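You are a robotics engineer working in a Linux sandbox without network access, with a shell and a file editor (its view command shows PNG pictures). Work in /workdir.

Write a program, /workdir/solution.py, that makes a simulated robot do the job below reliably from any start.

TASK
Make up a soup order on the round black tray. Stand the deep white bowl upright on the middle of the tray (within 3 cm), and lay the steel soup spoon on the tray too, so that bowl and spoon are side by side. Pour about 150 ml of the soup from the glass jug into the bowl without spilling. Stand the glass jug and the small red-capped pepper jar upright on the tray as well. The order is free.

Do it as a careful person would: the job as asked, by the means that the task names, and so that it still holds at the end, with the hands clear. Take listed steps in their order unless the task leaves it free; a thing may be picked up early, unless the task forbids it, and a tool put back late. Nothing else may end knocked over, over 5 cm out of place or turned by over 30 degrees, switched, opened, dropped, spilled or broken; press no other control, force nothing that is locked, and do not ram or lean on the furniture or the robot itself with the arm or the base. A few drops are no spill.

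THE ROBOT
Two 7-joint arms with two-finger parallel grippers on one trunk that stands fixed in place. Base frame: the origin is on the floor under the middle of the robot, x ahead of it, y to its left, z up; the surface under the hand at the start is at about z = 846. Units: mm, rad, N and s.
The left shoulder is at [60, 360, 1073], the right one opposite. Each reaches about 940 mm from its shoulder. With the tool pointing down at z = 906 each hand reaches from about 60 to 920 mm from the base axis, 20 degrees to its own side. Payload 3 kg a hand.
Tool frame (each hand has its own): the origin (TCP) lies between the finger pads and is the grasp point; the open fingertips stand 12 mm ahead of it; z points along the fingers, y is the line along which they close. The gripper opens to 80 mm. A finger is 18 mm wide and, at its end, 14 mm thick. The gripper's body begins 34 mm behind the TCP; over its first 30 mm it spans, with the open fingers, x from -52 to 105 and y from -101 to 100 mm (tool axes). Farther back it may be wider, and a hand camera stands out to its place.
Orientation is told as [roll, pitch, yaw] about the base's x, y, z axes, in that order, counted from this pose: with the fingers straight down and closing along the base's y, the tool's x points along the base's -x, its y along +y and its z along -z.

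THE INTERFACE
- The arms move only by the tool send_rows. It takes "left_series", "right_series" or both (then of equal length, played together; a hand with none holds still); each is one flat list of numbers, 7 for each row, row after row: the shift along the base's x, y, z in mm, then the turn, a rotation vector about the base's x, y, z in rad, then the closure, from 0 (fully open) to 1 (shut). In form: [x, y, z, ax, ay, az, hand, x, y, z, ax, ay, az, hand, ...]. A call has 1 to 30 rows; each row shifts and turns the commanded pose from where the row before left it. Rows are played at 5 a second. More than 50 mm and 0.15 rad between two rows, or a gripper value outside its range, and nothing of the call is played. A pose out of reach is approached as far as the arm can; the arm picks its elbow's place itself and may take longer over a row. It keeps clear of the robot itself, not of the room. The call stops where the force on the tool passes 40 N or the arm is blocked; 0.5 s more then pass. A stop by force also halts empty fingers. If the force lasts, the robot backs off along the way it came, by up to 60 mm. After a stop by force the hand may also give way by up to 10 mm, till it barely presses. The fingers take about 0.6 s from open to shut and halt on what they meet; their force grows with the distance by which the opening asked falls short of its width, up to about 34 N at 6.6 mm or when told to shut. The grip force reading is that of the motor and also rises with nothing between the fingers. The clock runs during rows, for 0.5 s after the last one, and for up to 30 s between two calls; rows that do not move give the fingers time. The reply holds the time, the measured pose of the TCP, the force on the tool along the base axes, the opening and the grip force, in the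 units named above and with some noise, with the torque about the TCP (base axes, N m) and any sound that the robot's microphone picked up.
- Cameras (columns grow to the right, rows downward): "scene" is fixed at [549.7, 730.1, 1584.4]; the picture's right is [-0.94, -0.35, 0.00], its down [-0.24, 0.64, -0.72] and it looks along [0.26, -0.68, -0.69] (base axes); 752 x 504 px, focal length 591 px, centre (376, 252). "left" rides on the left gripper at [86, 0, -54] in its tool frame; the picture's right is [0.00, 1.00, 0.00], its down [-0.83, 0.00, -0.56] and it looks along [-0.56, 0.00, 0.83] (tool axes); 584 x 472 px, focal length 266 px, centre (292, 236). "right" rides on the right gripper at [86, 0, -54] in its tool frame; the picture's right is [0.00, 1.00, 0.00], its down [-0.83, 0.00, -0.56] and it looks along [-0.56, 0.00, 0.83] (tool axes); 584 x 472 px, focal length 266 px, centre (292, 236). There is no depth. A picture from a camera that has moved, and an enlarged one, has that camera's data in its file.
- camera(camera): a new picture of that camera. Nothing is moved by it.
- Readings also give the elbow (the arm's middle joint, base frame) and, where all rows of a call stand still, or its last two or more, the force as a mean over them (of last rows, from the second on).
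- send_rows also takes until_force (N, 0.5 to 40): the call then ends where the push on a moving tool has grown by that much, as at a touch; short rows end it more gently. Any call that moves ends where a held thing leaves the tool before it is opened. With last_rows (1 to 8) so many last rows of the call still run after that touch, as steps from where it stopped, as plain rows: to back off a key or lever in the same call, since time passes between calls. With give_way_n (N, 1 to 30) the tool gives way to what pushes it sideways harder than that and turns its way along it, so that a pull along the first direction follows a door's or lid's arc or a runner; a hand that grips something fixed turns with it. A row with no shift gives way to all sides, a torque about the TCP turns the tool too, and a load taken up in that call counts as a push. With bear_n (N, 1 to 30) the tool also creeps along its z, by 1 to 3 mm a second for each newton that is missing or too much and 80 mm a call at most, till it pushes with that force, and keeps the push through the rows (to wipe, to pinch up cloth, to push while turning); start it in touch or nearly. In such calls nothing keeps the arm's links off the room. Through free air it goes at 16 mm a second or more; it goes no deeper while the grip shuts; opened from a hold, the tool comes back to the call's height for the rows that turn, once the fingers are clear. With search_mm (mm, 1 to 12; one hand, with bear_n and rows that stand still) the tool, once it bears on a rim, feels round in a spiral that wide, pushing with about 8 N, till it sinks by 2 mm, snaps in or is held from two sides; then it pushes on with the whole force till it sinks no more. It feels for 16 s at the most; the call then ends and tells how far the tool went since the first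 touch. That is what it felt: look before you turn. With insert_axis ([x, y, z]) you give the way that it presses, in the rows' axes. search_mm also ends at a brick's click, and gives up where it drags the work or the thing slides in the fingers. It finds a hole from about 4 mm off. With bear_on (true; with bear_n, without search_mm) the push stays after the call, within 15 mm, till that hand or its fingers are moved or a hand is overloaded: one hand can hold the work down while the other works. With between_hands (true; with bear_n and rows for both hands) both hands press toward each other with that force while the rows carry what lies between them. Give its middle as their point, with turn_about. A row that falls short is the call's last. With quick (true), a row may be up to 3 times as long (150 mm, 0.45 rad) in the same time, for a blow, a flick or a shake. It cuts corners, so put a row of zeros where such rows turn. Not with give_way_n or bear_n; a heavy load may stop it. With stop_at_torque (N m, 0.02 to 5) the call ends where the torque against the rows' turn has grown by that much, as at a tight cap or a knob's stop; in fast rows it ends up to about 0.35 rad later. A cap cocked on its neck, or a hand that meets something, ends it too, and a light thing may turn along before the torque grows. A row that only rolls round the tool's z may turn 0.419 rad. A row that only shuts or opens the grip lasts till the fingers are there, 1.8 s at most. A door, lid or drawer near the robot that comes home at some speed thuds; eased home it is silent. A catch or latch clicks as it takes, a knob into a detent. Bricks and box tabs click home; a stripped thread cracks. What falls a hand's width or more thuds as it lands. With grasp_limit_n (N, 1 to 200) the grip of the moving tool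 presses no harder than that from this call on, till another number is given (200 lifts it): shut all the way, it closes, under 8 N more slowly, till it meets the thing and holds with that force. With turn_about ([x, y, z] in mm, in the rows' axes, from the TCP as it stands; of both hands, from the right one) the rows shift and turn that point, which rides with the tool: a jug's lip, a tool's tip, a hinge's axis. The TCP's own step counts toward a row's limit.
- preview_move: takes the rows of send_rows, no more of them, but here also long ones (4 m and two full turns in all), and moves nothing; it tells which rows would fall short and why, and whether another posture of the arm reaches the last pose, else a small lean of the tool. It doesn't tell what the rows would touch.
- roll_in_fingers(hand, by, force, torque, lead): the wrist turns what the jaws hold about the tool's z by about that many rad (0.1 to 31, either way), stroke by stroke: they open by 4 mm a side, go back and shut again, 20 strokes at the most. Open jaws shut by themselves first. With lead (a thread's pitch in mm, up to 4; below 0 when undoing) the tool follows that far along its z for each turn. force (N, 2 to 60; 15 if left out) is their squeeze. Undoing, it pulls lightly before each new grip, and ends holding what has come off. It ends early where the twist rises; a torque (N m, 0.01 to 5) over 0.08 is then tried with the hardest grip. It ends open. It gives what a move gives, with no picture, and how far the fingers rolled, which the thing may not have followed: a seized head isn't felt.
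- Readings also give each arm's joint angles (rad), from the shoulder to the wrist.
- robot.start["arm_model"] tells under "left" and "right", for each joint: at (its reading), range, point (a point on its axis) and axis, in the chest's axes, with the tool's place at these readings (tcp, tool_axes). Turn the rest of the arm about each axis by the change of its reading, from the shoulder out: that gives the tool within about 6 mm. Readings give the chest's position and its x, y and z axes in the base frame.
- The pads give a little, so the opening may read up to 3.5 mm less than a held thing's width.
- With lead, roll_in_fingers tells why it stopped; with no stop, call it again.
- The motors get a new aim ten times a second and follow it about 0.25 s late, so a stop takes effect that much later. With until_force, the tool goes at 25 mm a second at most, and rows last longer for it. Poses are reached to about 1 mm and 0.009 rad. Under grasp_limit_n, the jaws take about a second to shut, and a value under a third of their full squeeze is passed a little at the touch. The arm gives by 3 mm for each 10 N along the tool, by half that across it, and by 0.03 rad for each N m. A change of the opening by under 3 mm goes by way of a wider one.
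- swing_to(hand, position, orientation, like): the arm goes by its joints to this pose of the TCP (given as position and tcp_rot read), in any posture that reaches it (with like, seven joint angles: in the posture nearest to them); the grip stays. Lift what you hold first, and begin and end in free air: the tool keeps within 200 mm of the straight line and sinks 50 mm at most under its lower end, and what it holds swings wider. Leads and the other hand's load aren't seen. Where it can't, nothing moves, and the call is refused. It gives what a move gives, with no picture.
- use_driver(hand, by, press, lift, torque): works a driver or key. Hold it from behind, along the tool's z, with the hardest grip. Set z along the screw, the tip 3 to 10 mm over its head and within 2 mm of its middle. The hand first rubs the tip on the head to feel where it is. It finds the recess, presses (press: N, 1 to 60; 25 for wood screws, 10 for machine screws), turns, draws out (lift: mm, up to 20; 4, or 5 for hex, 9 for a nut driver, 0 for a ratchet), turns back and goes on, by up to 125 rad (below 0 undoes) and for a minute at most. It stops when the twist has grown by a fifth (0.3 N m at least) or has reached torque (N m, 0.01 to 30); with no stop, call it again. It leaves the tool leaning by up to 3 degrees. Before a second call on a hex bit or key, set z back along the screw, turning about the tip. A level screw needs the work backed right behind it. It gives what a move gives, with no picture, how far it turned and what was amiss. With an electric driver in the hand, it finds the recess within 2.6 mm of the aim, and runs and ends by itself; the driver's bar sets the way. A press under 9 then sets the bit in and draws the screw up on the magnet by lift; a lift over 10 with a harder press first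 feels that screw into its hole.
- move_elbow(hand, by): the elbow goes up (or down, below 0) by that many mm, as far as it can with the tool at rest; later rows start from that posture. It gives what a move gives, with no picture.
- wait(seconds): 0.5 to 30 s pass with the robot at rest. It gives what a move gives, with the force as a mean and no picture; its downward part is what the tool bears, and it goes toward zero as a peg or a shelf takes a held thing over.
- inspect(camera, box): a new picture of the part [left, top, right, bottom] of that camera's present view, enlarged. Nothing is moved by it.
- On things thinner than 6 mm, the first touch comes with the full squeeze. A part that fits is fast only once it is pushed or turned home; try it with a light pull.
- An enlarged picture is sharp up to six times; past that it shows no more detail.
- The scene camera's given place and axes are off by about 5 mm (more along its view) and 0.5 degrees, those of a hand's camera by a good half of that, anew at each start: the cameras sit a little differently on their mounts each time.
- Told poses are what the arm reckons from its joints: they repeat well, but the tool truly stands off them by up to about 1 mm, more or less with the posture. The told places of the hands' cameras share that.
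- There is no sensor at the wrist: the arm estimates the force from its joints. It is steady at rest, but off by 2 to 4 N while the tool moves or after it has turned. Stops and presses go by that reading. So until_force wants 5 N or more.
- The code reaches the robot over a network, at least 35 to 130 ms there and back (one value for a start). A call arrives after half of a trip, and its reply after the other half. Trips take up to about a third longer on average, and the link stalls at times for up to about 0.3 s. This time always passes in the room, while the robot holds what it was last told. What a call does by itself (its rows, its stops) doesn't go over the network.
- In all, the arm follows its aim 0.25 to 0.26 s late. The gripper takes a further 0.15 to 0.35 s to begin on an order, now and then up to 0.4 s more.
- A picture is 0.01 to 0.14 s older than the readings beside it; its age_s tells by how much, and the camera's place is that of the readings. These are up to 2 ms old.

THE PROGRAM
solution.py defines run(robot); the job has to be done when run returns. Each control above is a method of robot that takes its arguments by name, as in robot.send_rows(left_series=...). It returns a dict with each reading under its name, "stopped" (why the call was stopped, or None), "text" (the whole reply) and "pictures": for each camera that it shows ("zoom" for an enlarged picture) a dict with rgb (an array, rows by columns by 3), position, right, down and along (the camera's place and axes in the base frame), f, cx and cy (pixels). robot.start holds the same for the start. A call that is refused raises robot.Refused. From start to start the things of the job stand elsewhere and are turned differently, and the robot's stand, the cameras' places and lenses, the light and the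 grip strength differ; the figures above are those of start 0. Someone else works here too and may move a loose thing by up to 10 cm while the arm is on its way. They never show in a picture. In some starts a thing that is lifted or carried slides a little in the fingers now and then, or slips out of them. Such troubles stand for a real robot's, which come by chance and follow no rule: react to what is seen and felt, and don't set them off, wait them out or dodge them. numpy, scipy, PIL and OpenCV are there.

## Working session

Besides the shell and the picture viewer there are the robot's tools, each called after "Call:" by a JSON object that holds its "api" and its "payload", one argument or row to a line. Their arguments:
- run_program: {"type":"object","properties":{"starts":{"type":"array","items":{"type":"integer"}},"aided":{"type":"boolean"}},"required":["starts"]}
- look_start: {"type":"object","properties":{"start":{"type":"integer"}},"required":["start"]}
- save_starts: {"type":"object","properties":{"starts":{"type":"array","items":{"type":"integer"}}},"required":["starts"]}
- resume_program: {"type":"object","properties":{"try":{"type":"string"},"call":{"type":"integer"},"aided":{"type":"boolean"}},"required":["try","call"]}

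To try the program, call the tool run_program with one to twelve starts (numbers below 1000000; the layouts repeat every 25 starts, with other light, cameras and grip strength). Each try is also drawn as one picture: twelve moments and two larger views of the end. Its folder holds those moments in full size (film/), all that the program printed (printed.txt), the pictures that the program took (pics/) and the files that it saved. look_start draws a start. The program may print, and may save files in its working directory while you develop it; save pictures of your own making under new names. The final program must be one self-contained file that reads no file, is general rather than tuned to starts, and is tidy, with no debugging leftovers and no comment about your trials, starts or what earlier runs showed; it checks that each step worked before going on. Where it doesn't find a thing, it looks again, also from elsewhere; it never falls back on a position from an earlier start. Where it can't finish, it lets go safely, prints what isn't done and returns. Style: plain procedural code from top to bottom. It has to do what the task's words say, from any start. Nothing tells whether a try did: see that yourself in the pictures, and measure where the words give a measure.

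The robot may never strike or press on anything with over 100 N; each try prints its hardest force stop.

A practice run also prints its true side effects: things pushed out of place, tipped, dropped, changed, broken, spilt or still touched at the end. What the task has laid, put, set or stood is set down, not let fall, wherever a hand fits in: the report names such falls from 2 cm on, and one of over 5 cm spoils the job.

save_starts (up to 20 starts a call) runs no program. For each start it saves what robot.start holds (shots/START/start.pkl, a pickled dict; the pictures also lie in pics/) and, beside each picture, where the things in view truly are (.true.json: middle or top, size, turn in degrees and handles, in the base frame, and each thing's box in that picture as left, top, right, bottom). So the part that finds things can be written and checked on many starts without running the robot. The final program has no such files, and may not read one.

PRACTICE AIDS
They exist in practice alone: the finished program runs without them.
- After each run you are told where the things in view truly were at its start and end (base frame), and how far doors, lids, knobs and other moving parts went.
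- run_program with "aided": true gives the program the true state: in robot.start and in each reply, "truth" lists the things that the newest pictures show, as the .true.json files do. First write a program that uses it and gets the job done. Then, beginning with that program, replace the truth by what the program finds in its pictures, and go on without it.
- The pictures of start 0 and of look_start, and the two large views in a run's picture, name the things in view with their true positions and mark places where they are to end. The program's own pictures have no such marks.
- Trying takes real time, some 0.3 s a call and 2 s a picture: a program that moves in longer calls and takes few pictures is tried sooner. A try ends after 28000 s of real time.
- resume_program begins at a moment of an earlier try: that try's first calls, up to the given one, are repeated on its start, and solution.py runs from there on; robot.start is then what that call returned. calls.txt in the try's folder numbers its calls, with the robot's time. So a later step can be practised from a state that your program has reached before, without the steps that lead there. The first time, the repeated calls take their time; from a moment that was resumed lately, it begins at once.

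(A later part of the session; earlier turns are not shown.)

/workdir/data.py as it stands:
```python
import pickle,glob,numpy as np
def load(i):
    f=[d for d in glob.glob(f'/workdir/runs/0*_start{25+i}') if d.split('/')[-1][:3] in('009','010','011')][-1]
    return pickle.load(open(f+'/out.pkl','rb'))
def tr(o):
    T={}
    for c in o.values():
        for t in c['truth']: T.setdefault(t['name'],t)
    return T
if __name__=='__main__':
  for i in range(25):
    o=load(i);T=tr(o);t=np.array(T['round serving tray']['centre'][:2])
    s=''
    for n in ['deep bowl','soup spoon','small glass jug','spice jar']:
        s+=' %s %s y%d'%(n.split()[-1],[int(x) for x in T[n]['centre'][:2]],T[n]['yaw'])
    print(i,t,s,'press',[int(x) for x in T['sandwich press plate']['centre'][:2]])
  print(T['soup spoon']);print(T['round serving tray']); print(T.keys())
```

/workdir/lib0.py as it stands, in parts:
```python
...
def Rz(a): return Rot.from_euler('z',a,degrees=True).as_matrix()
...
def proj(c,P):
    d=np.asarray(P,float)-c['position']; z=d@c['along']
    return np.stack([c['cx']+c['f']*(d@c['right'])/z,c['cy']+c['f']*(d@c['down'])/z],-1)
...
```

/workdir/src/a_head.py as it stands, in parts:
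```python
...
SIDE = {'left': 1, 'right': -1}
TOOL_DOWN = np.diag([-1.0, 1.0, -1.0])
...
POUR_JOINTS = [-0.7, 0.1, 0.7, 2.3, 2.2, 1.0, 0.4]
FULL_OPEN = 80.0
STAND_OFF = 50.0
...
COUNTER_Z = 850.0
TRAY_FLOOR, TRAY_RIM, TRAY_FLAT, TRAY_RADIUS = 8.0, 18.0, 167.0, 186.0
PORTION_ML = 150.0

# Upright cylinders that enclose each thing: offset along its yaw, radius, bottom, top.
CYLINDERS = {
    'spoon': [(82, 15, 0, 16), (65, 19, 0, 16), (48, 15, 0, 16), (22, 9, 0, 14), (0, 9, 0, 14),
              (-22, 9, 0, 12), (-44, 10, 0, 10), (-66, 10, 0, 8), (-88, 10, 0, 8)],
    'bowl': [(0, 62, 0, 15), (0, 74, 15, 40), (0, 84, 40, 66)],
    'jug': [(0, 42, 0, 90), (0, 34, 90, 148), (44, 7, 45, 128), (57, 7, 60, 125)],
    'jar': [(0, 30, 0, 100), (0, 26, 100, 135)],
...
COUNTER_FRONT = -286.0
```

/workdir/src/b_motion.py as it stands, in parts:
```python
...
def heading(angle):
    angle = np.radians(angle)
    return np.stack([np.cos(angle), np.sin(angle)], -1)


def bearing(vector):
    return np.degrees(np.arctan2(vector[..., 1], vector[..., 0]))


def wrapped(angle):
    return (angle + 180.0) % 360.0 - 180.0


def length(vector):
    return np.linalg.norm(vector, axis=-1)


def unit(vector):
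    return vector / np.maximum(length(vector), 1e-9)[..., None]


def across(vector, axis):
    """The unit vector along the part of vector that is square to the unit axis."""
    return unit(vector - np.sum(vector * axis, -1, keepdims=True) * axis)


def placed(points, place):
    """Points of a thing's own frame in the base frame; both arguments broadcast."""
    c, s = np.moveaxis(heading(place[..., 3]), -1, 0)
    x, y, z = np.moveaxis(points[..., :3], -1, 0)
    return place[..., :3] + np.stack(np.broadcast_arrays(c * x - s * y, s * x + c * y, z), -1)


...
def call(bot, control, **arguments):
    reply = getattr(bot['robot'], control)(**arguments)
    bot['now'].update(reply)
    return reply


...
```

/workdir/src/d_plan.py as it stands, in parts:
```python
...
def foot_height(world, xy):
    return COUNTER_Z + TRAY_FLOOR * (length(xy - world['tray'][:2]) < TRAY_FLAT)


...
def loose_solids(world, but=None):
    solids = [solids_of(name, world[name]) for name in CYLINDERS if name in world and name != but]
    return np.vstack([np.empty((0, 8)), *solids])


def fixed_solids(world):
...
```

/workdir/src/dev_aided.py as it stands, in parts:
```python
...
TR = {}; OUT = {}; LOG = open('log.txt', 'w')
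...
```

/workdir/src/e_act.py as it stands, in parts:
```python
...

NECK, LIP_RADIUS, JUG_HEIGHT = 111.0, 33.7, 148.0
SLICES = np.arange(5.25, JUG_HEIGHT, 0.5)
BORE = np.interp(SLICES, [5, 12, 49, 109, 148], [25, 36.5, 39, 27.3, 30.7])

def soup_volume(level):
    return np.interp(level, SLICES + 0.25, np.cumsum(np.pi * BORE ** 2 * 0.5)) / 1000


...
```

View /workdir/v/a.png

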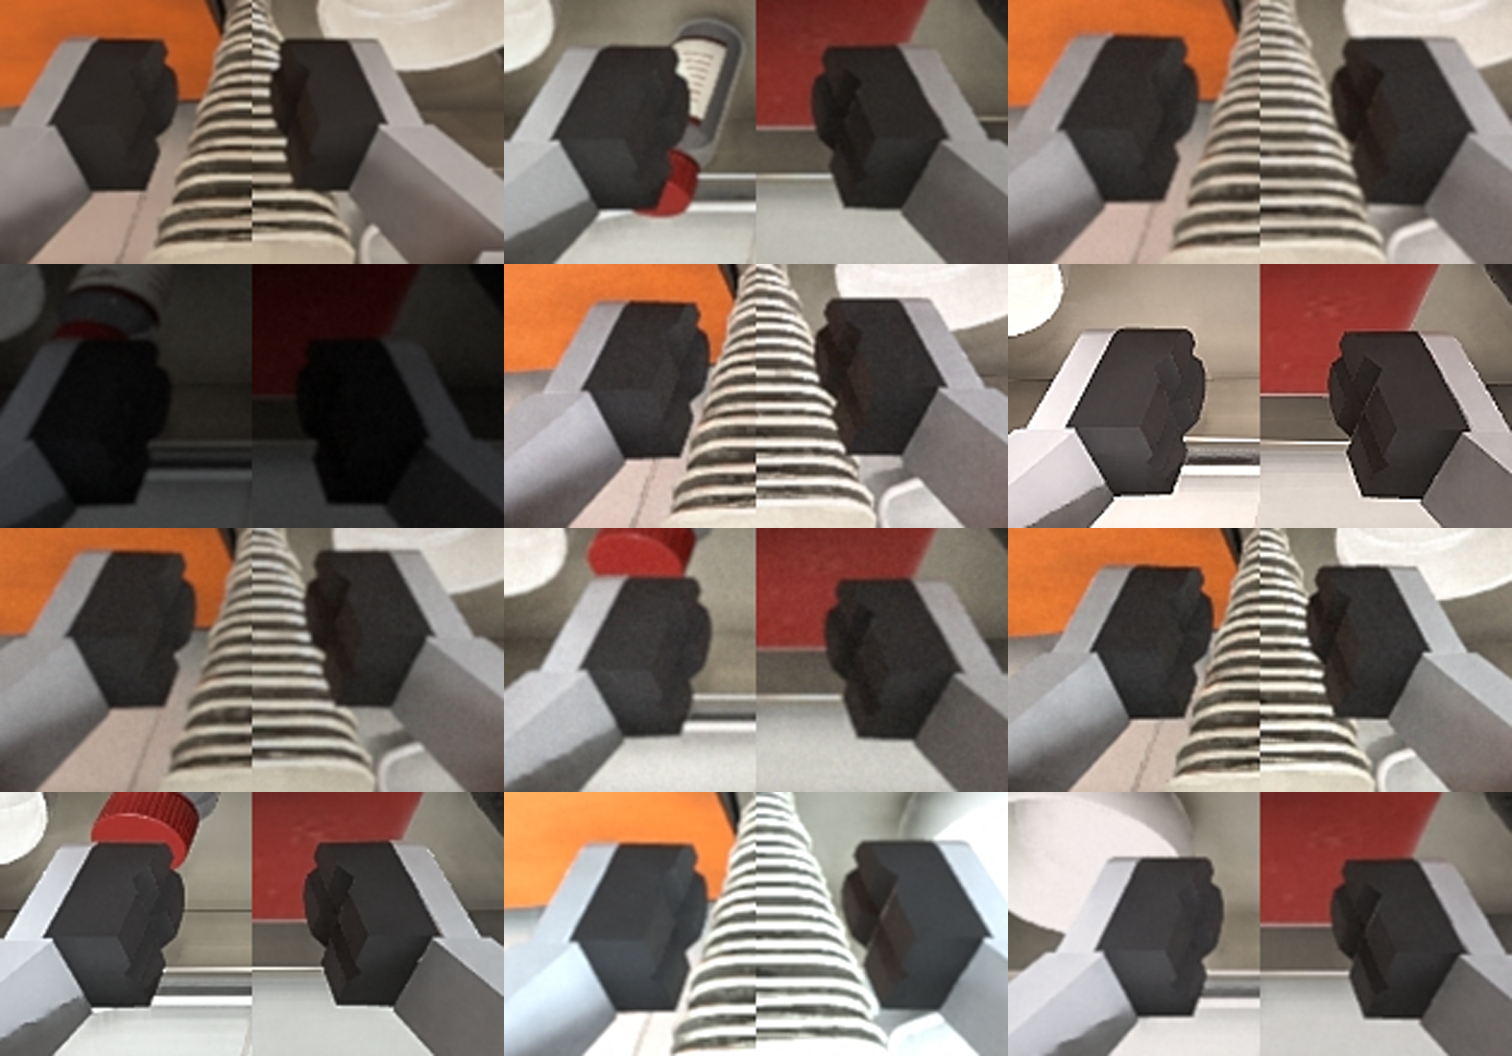

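```bash
cd /workdir; cat > m5.py <<'E'
import cv2,numpy as np,pickle,glob
from lib0 import *
ims=[]
zs=lambda s: np.interp(s,[-97,-10,18,35,60,97],[2,13,13,11,12,16])
for d in sorted(glob.glob('runs/013*'))[:5]:
    o=pickle.load(open(d+'/out.pkl','rb'))
    ks=[k for k in o if k.endswith('spoon')][:1]+[k for k in o if k[2:]=='s'][4:5]
    row=[]
    for k in ks:
        c=o[k]; t=c['truth']['spoon']
        W,S_=np.meshgrid(np.arange(-25,25,.25),np.arange(-105,105,.25),indexing='ij')
        P=np.stack([S_,W,zs(S_)],-1)@Rz(t['yaw']).T+[*t['centre'][:2],t['foot_top_z'][0]]
        u=proj(c,P).astype(np.float32)-.5; im=cv2.remap(c['rgb'][:,:,::-1].copy(),u[...,0],u[...,1],cv2.INTER_CUBIC)
        for x in range(-100,101,10):
            for y in range(-20,21,10): cv2.circle(im,((x+105)*4,(y+25)*4),2 if x%50==0 else 1,(0,255,0),-1)
        row.append(im)
    ims.append(np.hstack(row))
cv2.imwrite('v/a.png',np.vstack(ims))
import data
R=[]
for i in range(0,25,2):
    o=data.load(i); c=o['s0']; T=data.tr(o)['round serving tray']['centre']
    a,r=np.meshgrid(np.radians(np.arange(0,360,15)),np.arange(175,200,.5),indexing='ij')
    u=proj(c,np.stack([T[0]+r*np.cos(a),T[1]+r*np.sin(a),r*0+868],-1)).astype(np.float32)-.5
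    p=cv2.remap(np.log(c['rgb'].max(2)+5.).astype(np.float32),u[...,0],u[...,1],1)
    R.append(r[0,2:-2][np.argmax(p[:,4:]-p[:,:-4],1)])
print(np.median(R,0))
E
python m5.py
```

```text
[192.  190.  190.  189.5 189.  188.5 188.5 188.5 189.  189.5 189.  178.5
 176.  178.5 188.5 195.5 190.  189.  188.5 189.  196.5 189.5 190.5 190.5]
```

View /workdir/v/a.png

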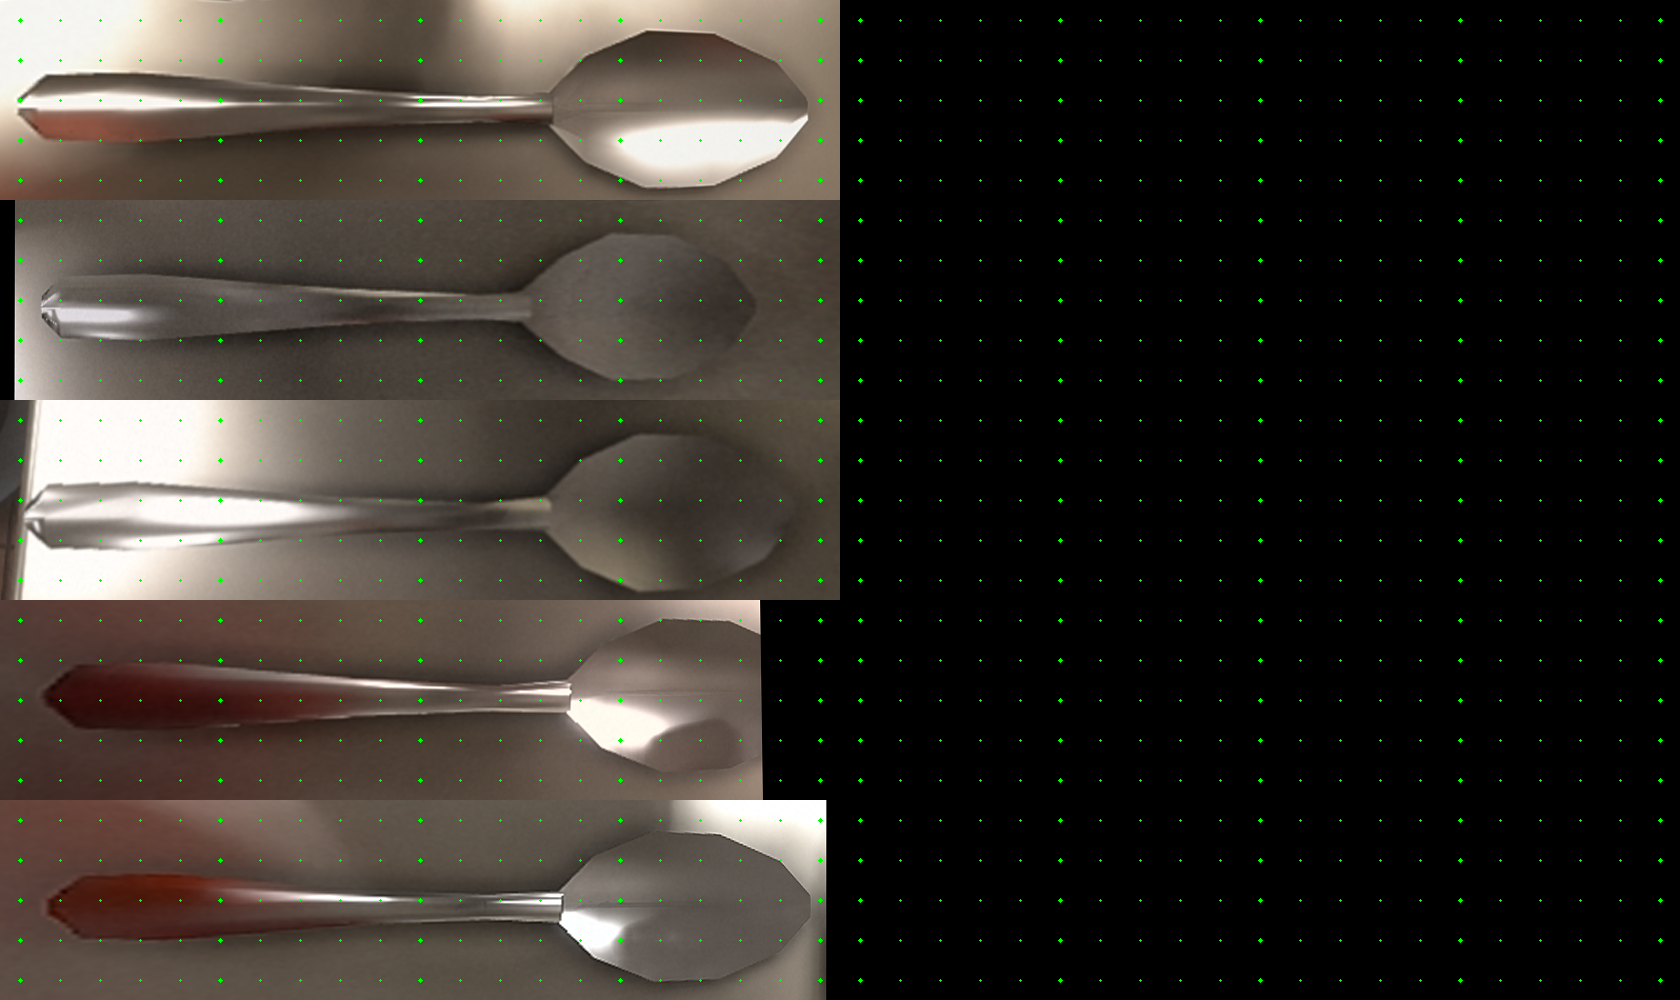

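```bash
cd /workdir; sed -i 's/167.0, 186.0/167.0, 189.5/' src/a_head.py; python - <<'E'
s=open('src/e_act.py').read()
a=s.index('NECK, LIP_RADIUS'); b=s.index('def soup_volume')
blk=s[a:b].rstrip()+'\n'
open('src/e_act.py','w').write(s[:a]+s[b:])
s=open('src/a_head.py').read()
s=s.replace("PORTION_ML = 150.0\n","PORTION_ML = 150.0\n"+blk)
open('src/a_head.py','w').write(s)
E
cat > src/c_see.py <<'E'


# ---------------------------------------------------------------- pictures

# Outlines that are matched to edges in the pictures. Round things: heights and radii.
PROFILES = {
    'tray': ([17, 18], [TRAY_RADIUS, TRAY_RADIUS]),
    'bowl': ([0, 12, 30, 62, 66], [52, 62, 73, 82, 82]),
    'jar': ([113, 135], [25.5, 25.5]),
}
SPOON_EDGE = [(-97, 1.5, 2), (-90, 8, 3), (-68, 8.5, 6), (-25, 5.5, 11), (15, 3.5, 13),
              (33, 3.5, 11), (42, 12.5, 11), (57, 19, 12), (74, 18.5, 14), (89, 12, 15), (97, 2, 16)]
PRESS_EDGE = [(-131, -120, 85), (-131, 120, 85), (-105, 149, 100), (85, 149, 100), (108, 125, 106),
              (108, -125, 106), (85, -149, 100), (-105, -149, 100), (-131, -120, 85)]
PAD_EDGE = [(9, 43, 11.5), (9, 49.5, 11.5), (9, 49.5, -5.5), (-9, 49.5, -5.5), (-9, 43, -5.5)]

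# Weights of log red, green and blue under which each thing is brighter than its surroundings.
TINTS = {'tray': (-2, 0, 0), 'pad': (0, -1, 0), 'bowl': (0, 0, 2), 'spoon': (0, 2, 0),
         'press': (1, -1, 0), 'jar': (1, -2, 1), 'jug': (1, 0.5, -1.5)}


def project(view, points):
    x, y, z = np.moveaxis((points - view['eye']) @ view['axes'].T, -1, 0)
    return view['f'] * np.stack([x, y], -1) / np.maximum(z, 1.0)[..., None] + view['centre']


def sample(image, pixels):
    pixels = np.float32(np.clip(pixels, -5, 5000))
    return cv2.remap(image, pixels[..., 0], pixels[..., 1], cv2.INTER_LINEAR)


def blank_out(mask, view, points):
    hull = cv2.convexHull(np.int32(np.clip(project(view, points), -9000, 9000)))
    cv2.fillConvexPoly(mask, hull, 0.0)


def make_view(bot, hand, picture):
    """A picture with its camera's true place and a mask of what the gripper doesn't hide."""
    now, rgb = bot['now'], np.float32(picture['rgb'])
    tool = Rotation.from_euler('xyz', now[hand + '_tcp_rot']).as_matrix() @ TOOL_DOWN
    tcp = picture['position'] - tool @ CAMERA_ON_TOOL
    view = {'eye': picture['position'] + tool @ bot['camera_error'][hand], 'f': picture['f'],
            'axes': np.array([picture['right'], picture['down'], picture['along']]),
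            'centre': np.array([picture['cx'], picture['cy']]) - 0.5, 'tcp': tcp, 'tool': tool,
            'log': np.log(cv2.GaussianBlur(rgb, (0, 0), 0.7) + 0.1 * rgb.mean() + 2),
            'free': np.zeros(rgb.shape[:2], np.float32)}
    view['free'][2:-2, 2:-2] = 1
    half = now[hand + '_gripper_width'] / 2
    hiders = [[(x, side * (half + y), z) for x in (-12, 12)
               for y, z in ((-2, 13), (15, 13), (-2, -7), (8, -36), (32, -36))] for side in (-1, 1)]
    for corners in (*hiders, [(x, y, -34) for x in (-60, 22) for y in (-200, 200)]):
        blank_out(view['free'], view, tcp + corners @ tool.T)
    return view


def look(bot, hand):
    return make_view(bot, hand, call(bot, 'camera', camera=hand)['pictures'][hand])


def tinted(view, name):
    if name not in view:
        view[name] = view['log'] @ np.float32(TINTS[name])
    return view[name]


def along_edge(corners, spacing):
    """Points along a broken line, and its direction at each."""
    points, directions = [], []
    for a, b in zip(np.array(corners, float), np.array(corners[1:], float)):
        count = int(np.ceil(length(b - a) / spacing))
        points += [a + (b - a) * (i + 0.5) / count for i in range(count)]
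        directions += [unit(b - a)] * count
    return np.array(points), np.array(directions)


def outline(name, eye, level):
    """Points of a thing's outline as seen from eye, and the way out at each, in its own frame."""
    if name in ('spoon', 'press'):
        mirrored = [(x, -y, z) for x, y, z in SPOON_EDGE[::-1]]
        points, along = (along_edge(SPOON_EDGE + mirrored, 6) if name == 'spoon'
                         else along_edge(PRESS_EDGE, 16))
        return points, unit(np.cross([0, 0, 1], along))
    if name == 'jug':
        heights = np.linspace(9, level, 8)
        radii = np.interp(heights, SLICES, BORE)
    else:
        heights = np.linspace(PROFILES[name][0][0], PROFILES[name][0][-1], 2 if name == 'tray' else 6)
        radii = np.interp(heights, *PROFILES[name])
    out = np.c_[heading(np.arange(0, 360, 7.5) + bearing(eye)), np.zeros(48)]
    points = radii[:, None, None] * out + heights[:, None, None] * [0, 0, 1]
    slopes = np.r_[1e3, np.diff(radii) / np.diff(heights), -1e3]
    faces = unit(out - slopes[:, None, None] * [0, 0, 1])
    sight = unit(points - eye)
    below, above = np.sum(faces[:-1] * sight, -1), np.sum(faces[1:] * sight, -1)
    grazing = (np.minimum(below, above) < 0.04) & (np.maximum(below, above) > -0.04)
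    normals = faces[:-1] * np.abs(above)[..., None] + faces[1:] * np.abs(below)[..., None]
    return points[grazing], across(normals, sight)[grazing]


def contrast(view, name, points, normals, blur):
    """How much brighter it is inside than outside the points (-1 to 1), and which are in view."""
    step = normals * (blur + 1.3 * length(points - view['eye'])[..., None] / view['f'])
    inside, outside = project(view, points - step), project(view, points + step)
    change = sample(tinted(view, name), inside) - sample(tinted(view, name), outside)
    return change / np.hypot(change, 0.4), sample(view['free'], inside) * sample(view['free'], outside)


def match(name, places, views, blur, level):
    """For each of the nearby places, how well the thing's outline fits the pictures (up to 1)."""
    total, count = 0.0, 0.0
    for view in views:
        points, normals = outline(name, view['eye'] - places[:, :3].mean(0), level)
        points, normals = placed(points, places[:, None]), placed(normals, places[:, None] * [0, 0, 0, 1])
        edge, seen = contrast(view, name, points, normals, blur)
        if name == 'spoon':
            edge = np.abs(edge) - np.abs(contrast(view, name, points, np.cross([0, 0, 1], normals), blur)[0])
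        total, count = total + (edge * seen).mean(1), count + seen.mean(1)
    return total / np.maximum(count, min(0.6 * len(views), 1.4))


def climb(score, best, steps):
    """Searches ever finer grids round best; score takes the tries and the grid's spacing."""
    axes = [np.arange(-2, 3) * step if step else [0] for step in steps]
    grid = np.stack(np.meshgrid(*axes), -1).reshape(-1, len(steps))
    for scale in (1, 1, 0.5, 0.25, 0.25, 0.12, 0.06):
        tries = best + scale * grid
        scores = score(tries, scale * steps[0])
        best = tries[np.argmax(scores)]
    return best, scores.max()


def fit(name, place, views, level, reach=4.0, rise=0.0):
    steps = [reach / 2, reach / 2, 0, reach / 2] if name == 'spoon' else [reach, reach, rise, 0]
    place, _ = climb(lambda tries, blur: match(name, tries, views, blur, level), place, steps)
    return place, match(name, place[None], views, 1.0, level)[0]


def camera_error(views):
    """How far a hand's camera sits from its told place, judged by where it sees the finger pads."""
    points, along = along_edge(PAD_EDGE, 1.5)
    normals = unit(np.cross(along, points - CAMERA_ON_TOOL))
    points, normals = (np.vstack([part, part * [1, -1, 1]]) for part in (points, normals))

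    def score(errors, blur):
        return sum(contrast(view, 'pad', view['tcp'] + (points - errors[:, None]) @ view['tool'].T,
                            normals @ view['tool'].T, blur)[0].mean(1) for view in views) / len(views)

    error, quality = climb(score, np.zeros(3), [2, 2, 2])
    return error if quality > 0.4 else np.zeros(3)


def find(name, views, world, area, level=None):
    """The place in the area (x and y ranges) where the thing fits best, and how well."""
    cells = np.stack(np.meshgrid(*[np.arange(-28.0, 29, 8)] * 2, [0], [0]), -1).reshape(-1, 4)
    found = []
    for x in np.arange(area[0], area[1] + 32, 64):
        for y in np.arange(area[2], area[3] + 32, 64):
            places = cells + [x, y, COUNTER_Z, 0]
            if name in CYLINDERS:
                places[:, 2] = foot_height(world, places[:, :2])
            scores = match(name, places, views, 6.0, level)
            found.append((places[np.argmax(scores)], scores.max()))
    found.sort(key=lambda hit: -hit[1])
    return max((fit(name, place, views, level) for place, _ in found[:4]), key=lambda hit: hit[1])
E
sed -i 's/^FULL_OPEN = 80.0/CAMERA_ON_TOOL = np.array([86.0, 0.0, -54.0])\nFULL_OPEN = 80.0/' src/a_head.py
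cat > vt.py <<'E'
import sys,time,glob,pickle,data
exec(''.join(open('/workdir/src/'+f).read() for f in ('a_head.py','b_motion.py','c_see.py','d_plan.py','e_act.py')))
np.set_printoptions(precision=1,suppress=True,linewidth=220)
NAMES = {'round serving tray': 'tray', 'deep bowl': 'bowl', 'soup spoon': 'spoon', 'small glass jug': 'jug', 'spice jar': 'jar'}
def tworld(TR):
    w={}
    for k,t in TR.items():
        p = np.array([*t['centre'][:2], t['foot_top_z'][0], t['yaw'] if k in ('spoon', 'jug') else 0.])
        if k == 'jug': p[:2] -= 11 * heading(p[3])
        w[k]=p
    w['press']=w['tray']+[166,655,0,0]
    return w
def load1(i):
    o=data.load(i); T={NAMES[n]:t for n,t in data.tr(o).items() if n in NAMES}; out={}
    for k,c in o.items():
        if c['hand']=='scene': continue
        c['truth']=T; c['rot']=Rotation.from_matrix(c['pose'][1]@TOOL_DOWN).as_euler('xyz'); c['width']=80
        out['%02d'%len(out)+(k if k[:2]=='st' else k[:-1])]=c
    return out
def sets(which):
    if '1' in which:
        for i in range(25): yield 'L%d'%i,load1(i)
    if '2' in which:
        for d in sorted(glob.glob('/workdir/runs/01[23]_*')): yield d[-7:],pickle.load(open(d+'/out.pkl','rb'))
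def V(c,err=None):
    h=c['hand']; return make_view({'now':{h+'_tcp_rot':c['rot'],h+'_gripper_width':c['width']},'camera_error':err or {h:np.zeros(3)}},h,c)
def calib(o):
    return {h:camera_error([V(c) for k,c in o.items() if c['hand']==h and k[2:] in('s','start_left','start_right')][:2]) for h in SIDE}
def surveys(o):
    s=[c for k,c in o.items() if k[2:]=='s']; return [s[i:i+4] for i in range(0,len(s),4)]
E
cat > t1.py <<'E'
from vt import *
E=[];R={n:[] for n in ('tray','press','bowl','jar','jug','spoon')};R0={n:[] for n in R}
for nm,o in sets('12'):
    e=calib(o); E+=list(e.values())
    for ee,RR in ((e,R),(None,R0)):
      for s in surveys(o)[:1]:
        vs=[V(c,ee) for c in s]; w=tworld(s[-1]['truth'])
        for n in R:
            p,q=fit(n,w[n],vs,65); RR[n].append([*(p-w[n])[[0,1,3]],q*100])
E=np.array(E); print(E.mean(0),E.std(0),np.abs(E).max(0),(length(E)==0).sum())
for n in R:
    for RR in (R,R0): a=np.array(RR[n]); print(n,a.mean(0),a.std(0),a.min(0),a.max(0))
E
time python t1.py
```

```text
[ 1.5 -0.4 -0.6] [2.5 2.  2.8] [6.8 5.2 8.3] 0
tray [-1.3  0.8  0.  79.1] [1.6 2.6 0.  5.7] [-3.8 -5.2  0.  69.3] [ 4.   5.3  0.  89. ]
tray [-0.4  1.3  0.  77.6] [1.8 3.1 0.  7. ] [-3.5 -4.5  0.  60. ] [ 4.   7.8  0.  91.9]
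press [-0.3  0.   0.  41.4] [2.3 1.6 0.  2.7] [-3.4 -5.   0.  37.2] [ 5.2  2.8  0.  47.8]
press [ 1.4  0.9  0.  40.8] [3.3 2.6 0.  2.6] [-5.5 -4.5  0.  36.8] [ 8.6  8.3  0.  47.3]
bowl [-1.5  0.1  0.  86.3] [1.5 1.4 0.  4.5] [-3.7 -2.5  0.  69. ] [ 3.4  3.   0.  90.9]
bowl [ 0.   0.3  0.  81.9] [2.4 2.8 0.  7.5] [-5.  -4.5  0.  63.2] [ 6.2  5.5  0.  90. ]
jar [-1.2 -0.2  0.  85.8] [1.3 1.2 0.  3.7] [-3.8 -2.2  0.  69.1] [ 3.   2.5  0.  88.8]
jar [ 0.1  0.   0.  81.5] [3.1 2.1 0.  7.3] [-8.3 -4.2  0.  59.9] [ 7.5  3.8  0.  89.1]
jug [-0.7  0.4  0.  50.7] [1.7 2.9 0.  8.2] [-3.5 -3.5  0.  34.6] [ 3.  11.3  0.  64.6]
jug [ 0.7  0.6  0.  49.9] [2.7 3.6 0.  8.2] [-4.7 -6.7  0.  34.6] [ 6.5 12.   0.  64.4]
spoon [-1.6  0.8  0.2 35.4] [2.1 2.8 2.2 5.1] [-5.  -5.9 -4.6 23.9] [ 4.   6.4  7.9 47.8]
spoon [-0.4  1.3  0.4 34.4] [2.8 3.  1.8 4.7] [-7.3 -4.  -2.  25.2] [ 4.9  9.1  4.5 43.8]
real	0m29.439s
user	0m28.361s
sys	0m1.042s
```

```bash
cd /workdir; sed -i 's/^PAD_EDGE = .*/PAD_EDGE = [(7.7, 43, 12), (7.7, 49.5, 12), (7.7, 49.5, -5), (-10.3, 49.5, -5), (-10.3, 43, -5)]/' src/c_see.py
cat >> vt.py <<'E'
def crop(c,v,name,places,level=65,rad=75,size=260,z=40):
    u=project(v,places[0][:3]+[0,0,z]); r=rad*v['f']/((places[0][:3]+[0,0,z]-v['eye'])@v['axes'][2]); k=size/2/r
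    im=cv2.warpAffine(c['rgb'][:,:,::-1],np.array([[k,0,size/2-k*u[0]],[0,k,size/2-k*u[1]]]),(size,size),flags=cv2.INTER_CUBIC)
    im=cv2.convertScaleAbs(im,alpha=110/c['rgb'].mean())
    for p,col in zip(places,((0,255,0),(255,255,0))):
        for q in project(v,placed(outline(name,v['eye']-p[:3],level)[0],p)): cv2.circle(im,tuple(np.int32((q-u)*k+size/2).tolist()),1,col,-1)
    return im[::-1,::-1]
def show(z,n=6):
    while len(z)%n: z.append(z[0]*0)
    cv2.imwrite('/workdir/v/a.png',np.vstack([np.hstack(z[i:i+n]) for i in range(0,len(z),n)]))
E
cat > t2.py <<'E'
from vt import *
Z=[]
for nm,o in sets('12'):
    e=calib(o); s=surveys(o)[0]
    vs=[V(c,e) for c in s]; w=tworld(s[-1]['truth']); r=[]
    for n in ('jug','spoon'):
        p,q=fit(n,w[n],vs,65); d=(p-w[n])[[0,1,3]]
        Z.append((n,np.abs(d).max(),[crop(c,v,n,[w[n],p],rad=75 if n=='jug' else 110,z=40 if n=='jug' else 8) for c,v in sorted(zip(s,vs),key=lambda a:abs(a[1]['eye'][1]-w[n][1]))[:3]]))
    L=np.arange(50,80); print(nm,L[np.argmax([match('jug',w['jug'][None],vs,1,l)[0] for l in L])],end='; ')
z=[]
for n in ('jug','spoon'):
    for a in sorted([a for a in Z if a[0]==n],key=lambda a:-a[1])[:4]: z+=a[2]
show(z)
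E
python t2.py
```

```text
L0 60; L1 68; L2 71; L3 65; L4 69; L5 65; L6 56; L7 65; L8 54; L9 61; L10 65; L11 64; L12 61; L13 58; L14 64; L15 59; L16 63; L17 56; L18 64; L19 57; L20 65; L21 56; L22 79; L23 66; L24 67; start50 59; start51 66; start71 67; start52 63; start55 65; start56 55; start58 57; start60 65; start62 70; start64 61; start65 56; start68 60; start69 57; start72 56; start74 62; 
```

View /workdir/v/a.png

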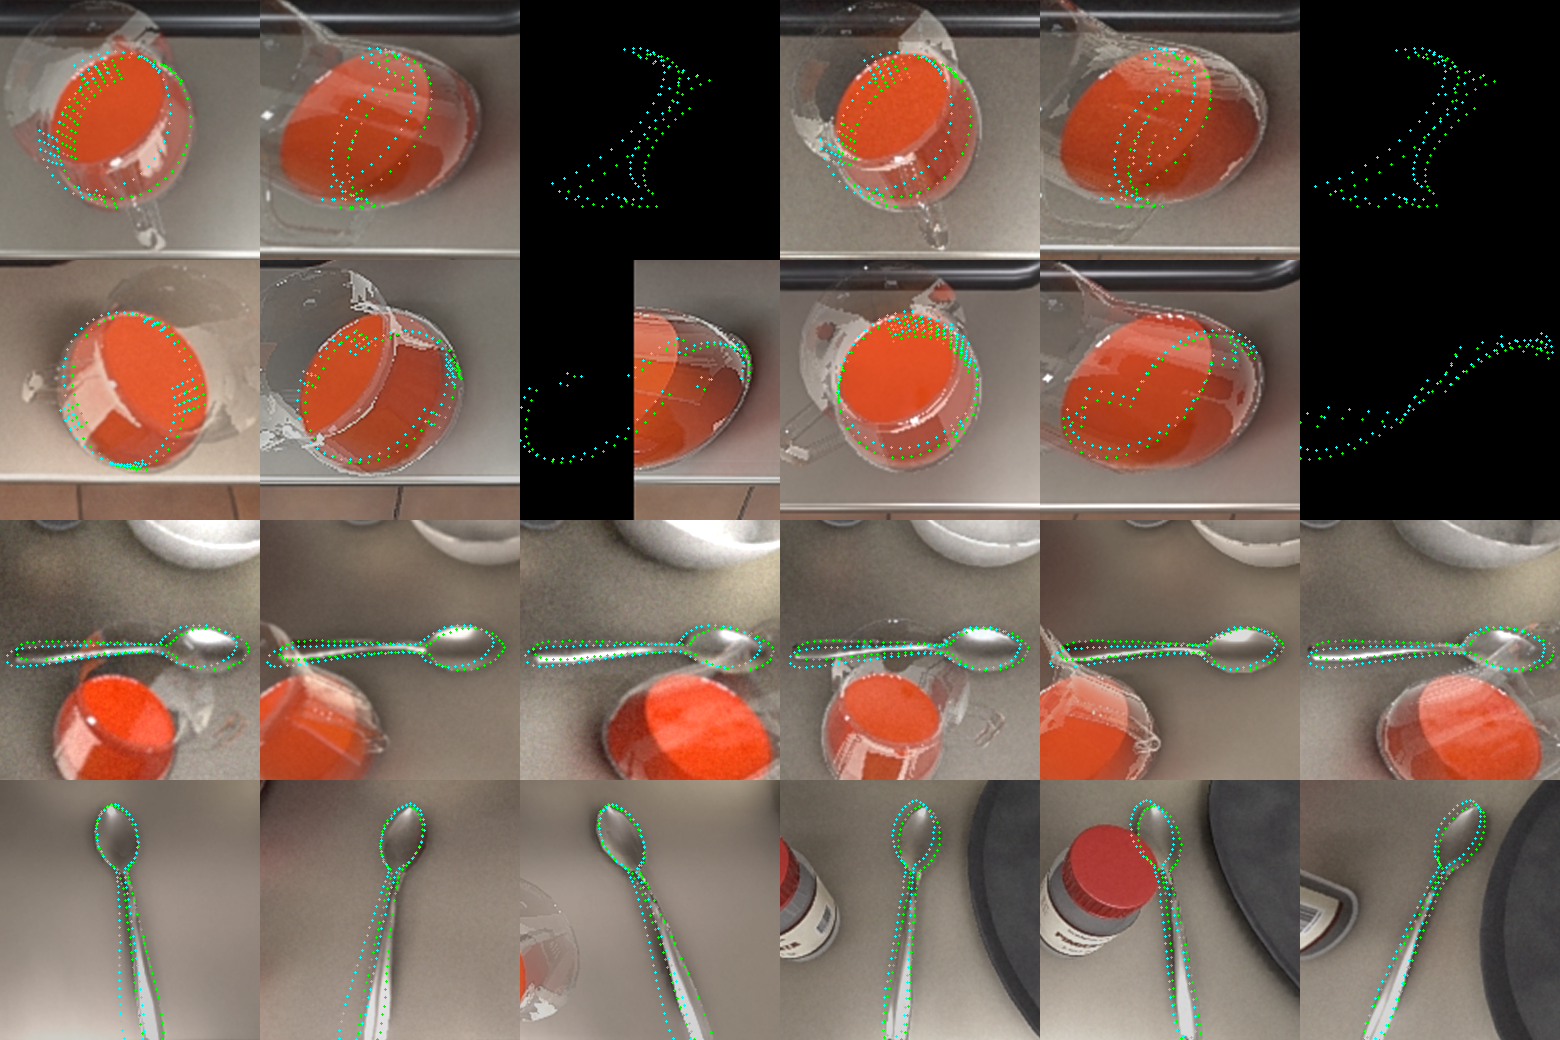

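```bash
cd /workdir; python - <<'E'
s=open('src/c_see.py').read()
a=s.index('def match('); b=s.index('def camera_error')
s=s[:a]+'''def match(name, places, views, blur, level):
    """For each of the nearby places, how well the thing's outline fits the pictures (up to 1)."""
    places = places[:, None] * [1, 1, 1, name == 'spoon']
    total, count = 0.0, 0.0
    for view in views:
        points, normals = outline(name, view['eye'] - places[:, 0, :3].mean(0), level)
        points, normals = placed(points, places), placed(normals, places * [0, 0, 0, 1])
        edge, seen = contrast(view, name, points, normals, blur)
        if name == 'spoon':
            lengthwise, _ = contrast(view, name, points, np.cross([0, 0, 1], normals), blur)
            edge = np.abs(edge) - np.abs(lengthwise) + 0.3 * edge
        total, count = total + (edge * seen).mean(1), count + seen.mean(1)
    return total / np.maximum(count, min(0.6 * len(views), 1.4))


def climb(score, best, steps):
    """Searches ever finer grids round best; score takes the tries and the grid's spacing."""
    for scale, span in ((1, 4), (0.5, 2), (0.25, 2), (0.1, 2)):
        axes = [np.arange(-span, span + 1) * step * scale if step else [0] for step in steps]
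        tries = best + np.stack(np.meshgrid(*axes), -1).reshape(-1, len(steps))
        scores = score(tries, scale * steps[0])
        best = tries[np.argmax(scores)]
    return best, scores.max()


def fit(name, place, views, level=None, rise=0.0):
    """The best place for the thing within about 15 mm of the given one, and how well it fits."""
    steps = [2.5, 2.5, 0, 1.5] if name == 'spoon' else [3.5, 3.5, rise, 0]
    place, _ = climb(lambda tries, step: match(name, tries, views, step / 2, level), place, steps)
    return place, match(name, place[None], views, 1.0, level)[0]


'''+s[b:]
s+='''

def find_spoon(views, world, area):
    """Looks for the spoon's edges in a map of the counter, leaving out what other things hide."""
    cell = 2.0
    x, y = np.meshgrid(np.arange(area[0] - 100, area[1] + 60, cell),
                       np.arange(area[2] - 100, area[3] + 100, cell), indexing='ij')
    feet = np.dstack([x, y, foot_height(world, np.dstack([x, y]))])
    from_tray = length(feet[..., :2] - world['tray'][:2])
    from_front = x - world['press'][0] - COUNTER_FRONT
    plain = (np.abs(from_tray - TRAY_RADIUS) > 10) & ((np.abs(from_front) > 8) | (from_tray < TRAY_FLAT))
    edges, count = np.zeros(x.shape, complex), np.zeros(x.shape)
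    round_about = heading(np.arange(15, 360, 30))
    for view in views:
        free = view['free'].copy()
        for solid in np.vstack([fixed_solids(world)[:4], loose_solids(world, 'spoon')]):
            rim = solid[:2] + np.sign(round_about) * solid[3:5] + (solid[6] + 3) * round_about
            blank_out(free, view, np.array([[*xy, solid[2] + up * solid[5]]
                                            for xy in rim for up in (-1, 1)]))
        pixels = project(view, feet + [0, 0, 9])
        seen = plain * cv2.erode(sample(free, pixels), np.ones((5, 5)))
        slope = np.dstack(np.gradient(sample(tinted(view, 'spoon'), pixels))) @ [1, 1j]
        edges += seen * slope ** 2 / (np.abs(slope) ** 2 + 0.12 ** 2)
        count += seen
    edges = ndimage.gaussian_filter(edges / np.maximum(count, 1.5), 0.7)
    spectrum, found = np.fft.fft2(edges), []
    points, normals = outline('spoon', None, None)
    for yaw in np.arange(0, 360, 4.0):
        turn, stencil = np.array([0, 0, 0, yaw]), np.zeros(x.shape, complex)
        rows, columns = np.int32(np.round(placed(points, turn)[:, :2] / cell)).T
        stencil[rows, columns] = (placed(normals, turn)[:, :2] @ [1, 1j]) ** 2
        scores = np.fft.ifft2(spectrum * np.fft.fft2(stencil).conj()).real
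        scores *= (from_front > 0) | (from_tray < TRAY_RADIUS)
        found.append((np.r_[feet.reshape(-1, 3)[np.argmax(scores)], yaw], scores.max()))
    found.sort(key=lambda hit: -hit[1])
    starts = [place + [0, 0, 0, flip] for place, _ in found[:3] for flip in (0, 180)]
    return max((fit('spoon', place, views) for place in starts), key=lambda hit: hit[1])
'''
open('src/c_see.py','w').write(s)
E
cat > t3.py <<'E'
from vt import *
R={n:[] for n in ('tray','press','bowl','jar','jug','spoon')};Z=[];tt=dict.fromkeys(R,0)
for nm,o in sets(sys.argv[1]):
    e=calib(o); S=surveys(o)
    for i,s in enumerate(S):
        vs=[V(c,e) for c in s]; w=tworld(s[-1]['truth']); T=w['tray']; lv=31 if i==len(S)-1 and any('level' in k for k in o) else 65
        if nm=='start71' and i>4: break
        for n in R:
            if n=='press' and i: continue
            area=(T[0]-150,T[0]+390,T[1]-150,T[1]+800); t=time.time()
            p,q=find_spoon(vs,w,area) if n=='spoon' else find(n,vs,w,area,lv); tt[n]+=time.time()-t
            d=(p-w[n])[[0,1,3]]; d[2]=wrapped(d[2])*(n=='spoon'); R[n].append([*d,q*100])
            if np.abs(d).max()>6: print(nm,i,n,d,round(q,2),flush=True)
for n in R: a=np.array(R[n]); print(n,a.mean(0),a.std(0),a.min(0),a.max(0),round(tt[n]/len(a),2))
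E
export OMP_NUM_THREADS=1 OPENBLAS_NUM_THREADS=1; (python t3.py 1 > /tmp/o1 2>&1 &) ; time python t3.py 2; cat /tmp/o1
```

```text
start51 0 spoon [-1.5  6.6  0.5] 0.49
start71 0 spoon [ 168.8 -457.6    0.5] 0.28
start55 2 spoon [-6.4  1.2 -0.4] 0.5
start55 4 spoon [183.9 -51.1 175.2] 0.29
start56 0 spoon [ 161.5 -412.4  178.5] 0.29
start72 0 spoon [ 169.6 -528.5  176.5] 0.3
start72 1 spoon [ 128.9 -485.  -179.6] 0.29
tray [-0.1 -0.4  0.  80.8] [1.4 2.8 0.  4.5] [-3.  -5.9  0.  72.2] [ 3.7  3.5  0.  89.4] 0.58
press [ 0.  -0.7  0.  41.7] [2.  2.1 0.  2.6] [-3.5 -5.1  0.  37.6] [ 3.9  2.   0.  45.5] 0.82
bowl [-0.7 -0.2  0.  91.1] [1.1 1.3 0.  5.6] [-3.5 -3.9  0.  78.3] [ 1.5  2.1  0.  98.6] 0.64
jar [-0.5 -0.2  0.  86.8] [1.1 0.9 0.  2.1] [-2.6 -2.7  0.  76.5] [ 1.1  1.4  0.  89.4] 0.6
jug [-0.2 -0.2  0.  71.1] [1.1 1.4 0.  6. ] [-3.  -4.8 -0.  60.5] [ 2.1  3.  -0.  88.3] 0.66
spoon [  6.3 -19.8   3.5  59.9] [36.9 94.6 36.1 13.5] [  -6.4 -528.5 -179.6   28.2] [183.9   6.6 178.5  86. ] 1.56
L1 0 spoon [-1.2  8.6  3.4] 0.48
L5 0 spoon [ 107.1 -450.8  164.7] 0.29
L6 0 spoon [ 164.  -417.5  179.2] 0.28
L21 0 spoon [ 168.6 -452.4    1.3] 0.29
L24 0 spoon [ 174.  -484.6   -9.3] 0.28
tray [-0.2  0.4  0.  77.1] [1.5 2.7 0.  5.4] [-2.6 -4.9  0.  69.6] [ 3.   5.5  0.  88.8] 0.57
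press [ 1.   0.6  0.  40.5] [2.9 1.2 0.  2.4] [-3.  -2.6  0.  36.8] [ 5.9  3.2  0.  47.7] 0.77
bowl [-0.8  0.2  0.  86.8] [1.7 1.4 0.  4.2] [-3.2 -2.6  0.  72.3] [ 3.7  3.1  0.  90.9] 0.63
jar [-0.7 -0.3  0.  85.8] [1.5 1.2 0.  3.7] [-4.1 -2.5  0.  69.6] [ 3.2  2.1  0.  89.1] 0.58
jug [ 0.   0.2  0.  66.9] [1.1 1.4 0.  4.3] [-2.3 -3.1  0.  55.7] [ 1.9  2.6  0.  77. ] 0.65
spoon [ 23.2 -71.1  13.9  43.7] [ 57.9 166.2  46.7   8.8] [  -4.5 -484.6   -9.3   27.8] [174.    8.6 179.2  60.9] 1.54
real	6m44.224s
user	6m41.886s
sys	0m1.359s
```

```bash
cd /workdir; cat > t4.py <<'E'
from vt import *
import vt
D=[];LV=[]
for nm,o in sets('2'):
    e=calib(o); s=surveys(o)[0]; vs=[V(c,e) for c in s]
    for v in vs:
        for n in ('tray','jug'): tinted(v,n)
        del v['log']
    D.append((vs,tworld(s[-1]['truth'])))
    r=[]
    for k,c in o.items():
        if 'levelz' in k:
            v=V(c,e); v['free'][:]=1; p=tworld(c['truth'])['jug']; p0=p
            for it in range(2):
                L=np.arange(20,80,.25); sc=[match('jug',p[None],[v],.5,l)[0] for l in L]; l=L[np.argmax(sc)]; p,q=fit('jug',p,[v],l)
            r.append((l,soup_volume(l),*(p-p0)[:2],q*100))
    if r: print(nm,np.array(r).ravel(),round(r[0][1]-r[1][1]))
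for z in (10,14,16,18,21):
    row=[]
    for r in range(186,195):
        PROFILES['tray']=([z-1,z],[r,r]); row.append(100*np.mean([match('tray',w['tray'][None],vs,0,None) for vs,w in D]))
    print(z,np.array(row))
print(np.array([100*np.mean([match('jug',w['jug'][None],vs,0,l) for vs,w in D]) for l in range(60,71)]))
E
python t4.py
```

```text
start50 [ 64.8 256.2   1.2   2.5  58.8  32.2 109.    0.9   1.8  82.8] 147
start51 [ 65.8 260.3   1.8   1.9  65.3  35.5 123.7   2.3   1.6  89.1] 137
start52 [ 66.2 262.3  -1.8   0.9  64.1  35.5 123.7  -1.8  -0.3  82.8] 139
start55 [ 65.8 260.3  -1.2   1.6  64.2  35.  121.5  -1.8   0.   90.4] 139
start56 [ 66.2 262.3  -0.5  -0.3  63.1  35.5 123.7  -0.9  -1.1  79.2] 139
start58 [ 65.5 259.3   1.4   0.7  54.   33.5 114.6   0.9  -0.5  79.3] 145
start60 [ 66.5 263.3  -0.4  -0.3  53.4  35.5 123.7   0.5  -0.5  78.6] 140
start62 [ 66.2 262.3   0.5   0.   57.4  35.2 122.6   1.2  -0.3  76.9] 140
start64 [ 66.5 263.3  -0.4   0.3  60.2  36.5 128.3  -0.5   0.3  84.7] 135
start65 [ 66.5 263.3  -0.9  -0.9  59.4  35.8 124.9  -1.4  -1.4  75.2] 138
start68 [ 66.2 262.3   0.    1.2  65.4  35.5 123.7   0.9   0.7  80.4] 139
start69 [ 65.5 259.3  -1.2   2.1  64.8  33.8 115.8  -1.4   0.9  81.5] 143
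start72 [ 66.2 262.3  -1.8  -0.4  63.   35.5 123.7  -0.5  -1.2  79.3] 139
start74 [ 67.  265.2   0.    0.   57.9  34.  116.9   1.2  -0.5  75.6] 148
10 [26.8 35.4 45.5 53.9 60.2 65.1 68.2 69.6 68.8]
14 [32.8 43.3 55.2 66.  73.9 77.7 77.  73.  66.5]
16 [44.7 53.5 61.7 69.3 74.4 76.3 73.7 66.7 57.9]
18 [57.7 64.5 68.5 70.7 70.5 68.4 63.6 54.9 44.9]
21 [68.7 73.4 73.  67.7 59.5 49.9 39.2 31.5 28.1]
[52.5 52.9 53.2 53.6 53.7 53.6 53.7 53.5 53.1 52.6 51.8]
```

```bash
cd /workdir; sed -i "s/'tray': (\[17, 18\]/'tray': ([14, 15]/" src/c_see.py; sed -i 's/167.0, 189.5/167.0, 191.0/' src/a_head.py
cat > t5.py <<'E'
from vt import *
TINTS['w']=(0,3,0)
def ring(vs,p,z,r,n,ab=False):
    out=np.c_[heading(np.arange(0,360,3)),np.zeros(120)]; t=0
    for v in vs:
        e,s=contrast(v,n,p[:3]+r[:,None,None]*out+[0,0,z],out,0); t=t+((np.abs(e) if ab else e)*s).mean(1)
    return t
F=0
for nm,o in sets('2'):
    if nm=='start71': continue
    e=calib(o); s=surveys(o)[-1]; vs=[V(c,e) for c in s]; p=tworld(s[-1]['truth'])['bowl']
    zs=np.arange(10,32,.5); r=np.arange(50,72,.5); S=np.array([ring(vs,p,z,r,'jug') for z in zs]); i,j=np.unravel_index(S.argmax(),S.shape)
    print(nm,zs[i],r[j],end='; ')
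    c=[c for k,c in o.items() if k.endswith('bowl')][-1]
    F=F+np.array([ring([V(c,e)],tworld(c['truth'])['bowl'],z,np.arange(40,62,1.),'w',True) for z in np.arange(0,16)])
print(); print(np.arange(40,62)); print((F*100).astype(int))
E
python t5.py
```

```text
start50 31.5 69.0; start51 31.5 70.5; start52 31.5 70.0; start55 31.5 70.0; start56 31.5 70.0; start58 31.5 70.5; start60 31.5 70.0; start62 31.5 70.0; start64 31.5 70.0; start65 31.5 71.0; start68 31.5 70.0; start69 31.5 70.5; start72 31.5 70.5; start74 31.5 70.5; 
[40 41 42 43 44 45 46 47 48 49 50 51 52 53 54 55 56 57 58 59 60 61]
[[176 171 160 152 149 147 149 152 156 162 167 181 205 209 215 229 261 305 331 328 317 302]
 [180 175 166 157 151 150 149 153 154 159 168 174 195 213 214 222 244 286 325 333 329 314]
 [181 178 174 163 155 151 151 153 156 158 166 176 187 205 224 222 234 265 309 336 337 328]
 [182 181 178 169 157 155 153 154 158 159 166 174 186 198 217 235 231 247 289 331 344 339]
 [181 182 182 176 164 159 155 156 157 164 167 174 183 198 205 228 243 238 266 314 347 343]
 [172 181 183 180 172 166 160 155 163 165 170 174 185 197 208 216 239 245 244 290 334 347]
 [162 176 184 182 178 171 163 159 165 170 173 179 189 198 204 215 220 238 247 260 312 351]
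 [155 168 185 185 184 174 168 167 170 175 181 185 188 197 197 207 215 224 241 260 290 342]
 [155 158 178 186 181 181 178 179 176 181 187 189 188 188 196 201 212 222 231 252 284 321]
 [165 157 167 181 184 189 190 188 181 183 186 189 185 187 194 201 208 218 229 245 268 308]
 [178 164 161 177 192 197 196 192 188 184 185 186 188 189 192 203 206 217 228 241 255 283]
 [188 180 167 172 189 196 197 195 191 186 185 188 191 192 195 201 210 215 228 236 249 271]
 [200 191 179 171 179 189 197 197 193 191 188 190 193 195 199 204 210 217 223 234 247 262]
 [200 199 191 177 174 183 194 197 197 194 194 195 196 200 204 210 213 218 218 232 241 255]
 [194 206 198 186 175 175 184 195 195 199 200 198 201 205 208 213 218 219 221 229 240 254]
 [190 200 207 197 181 171 174 190 197 199 208 205 209 212 214 217 219 221 222 227 239 253]]
```

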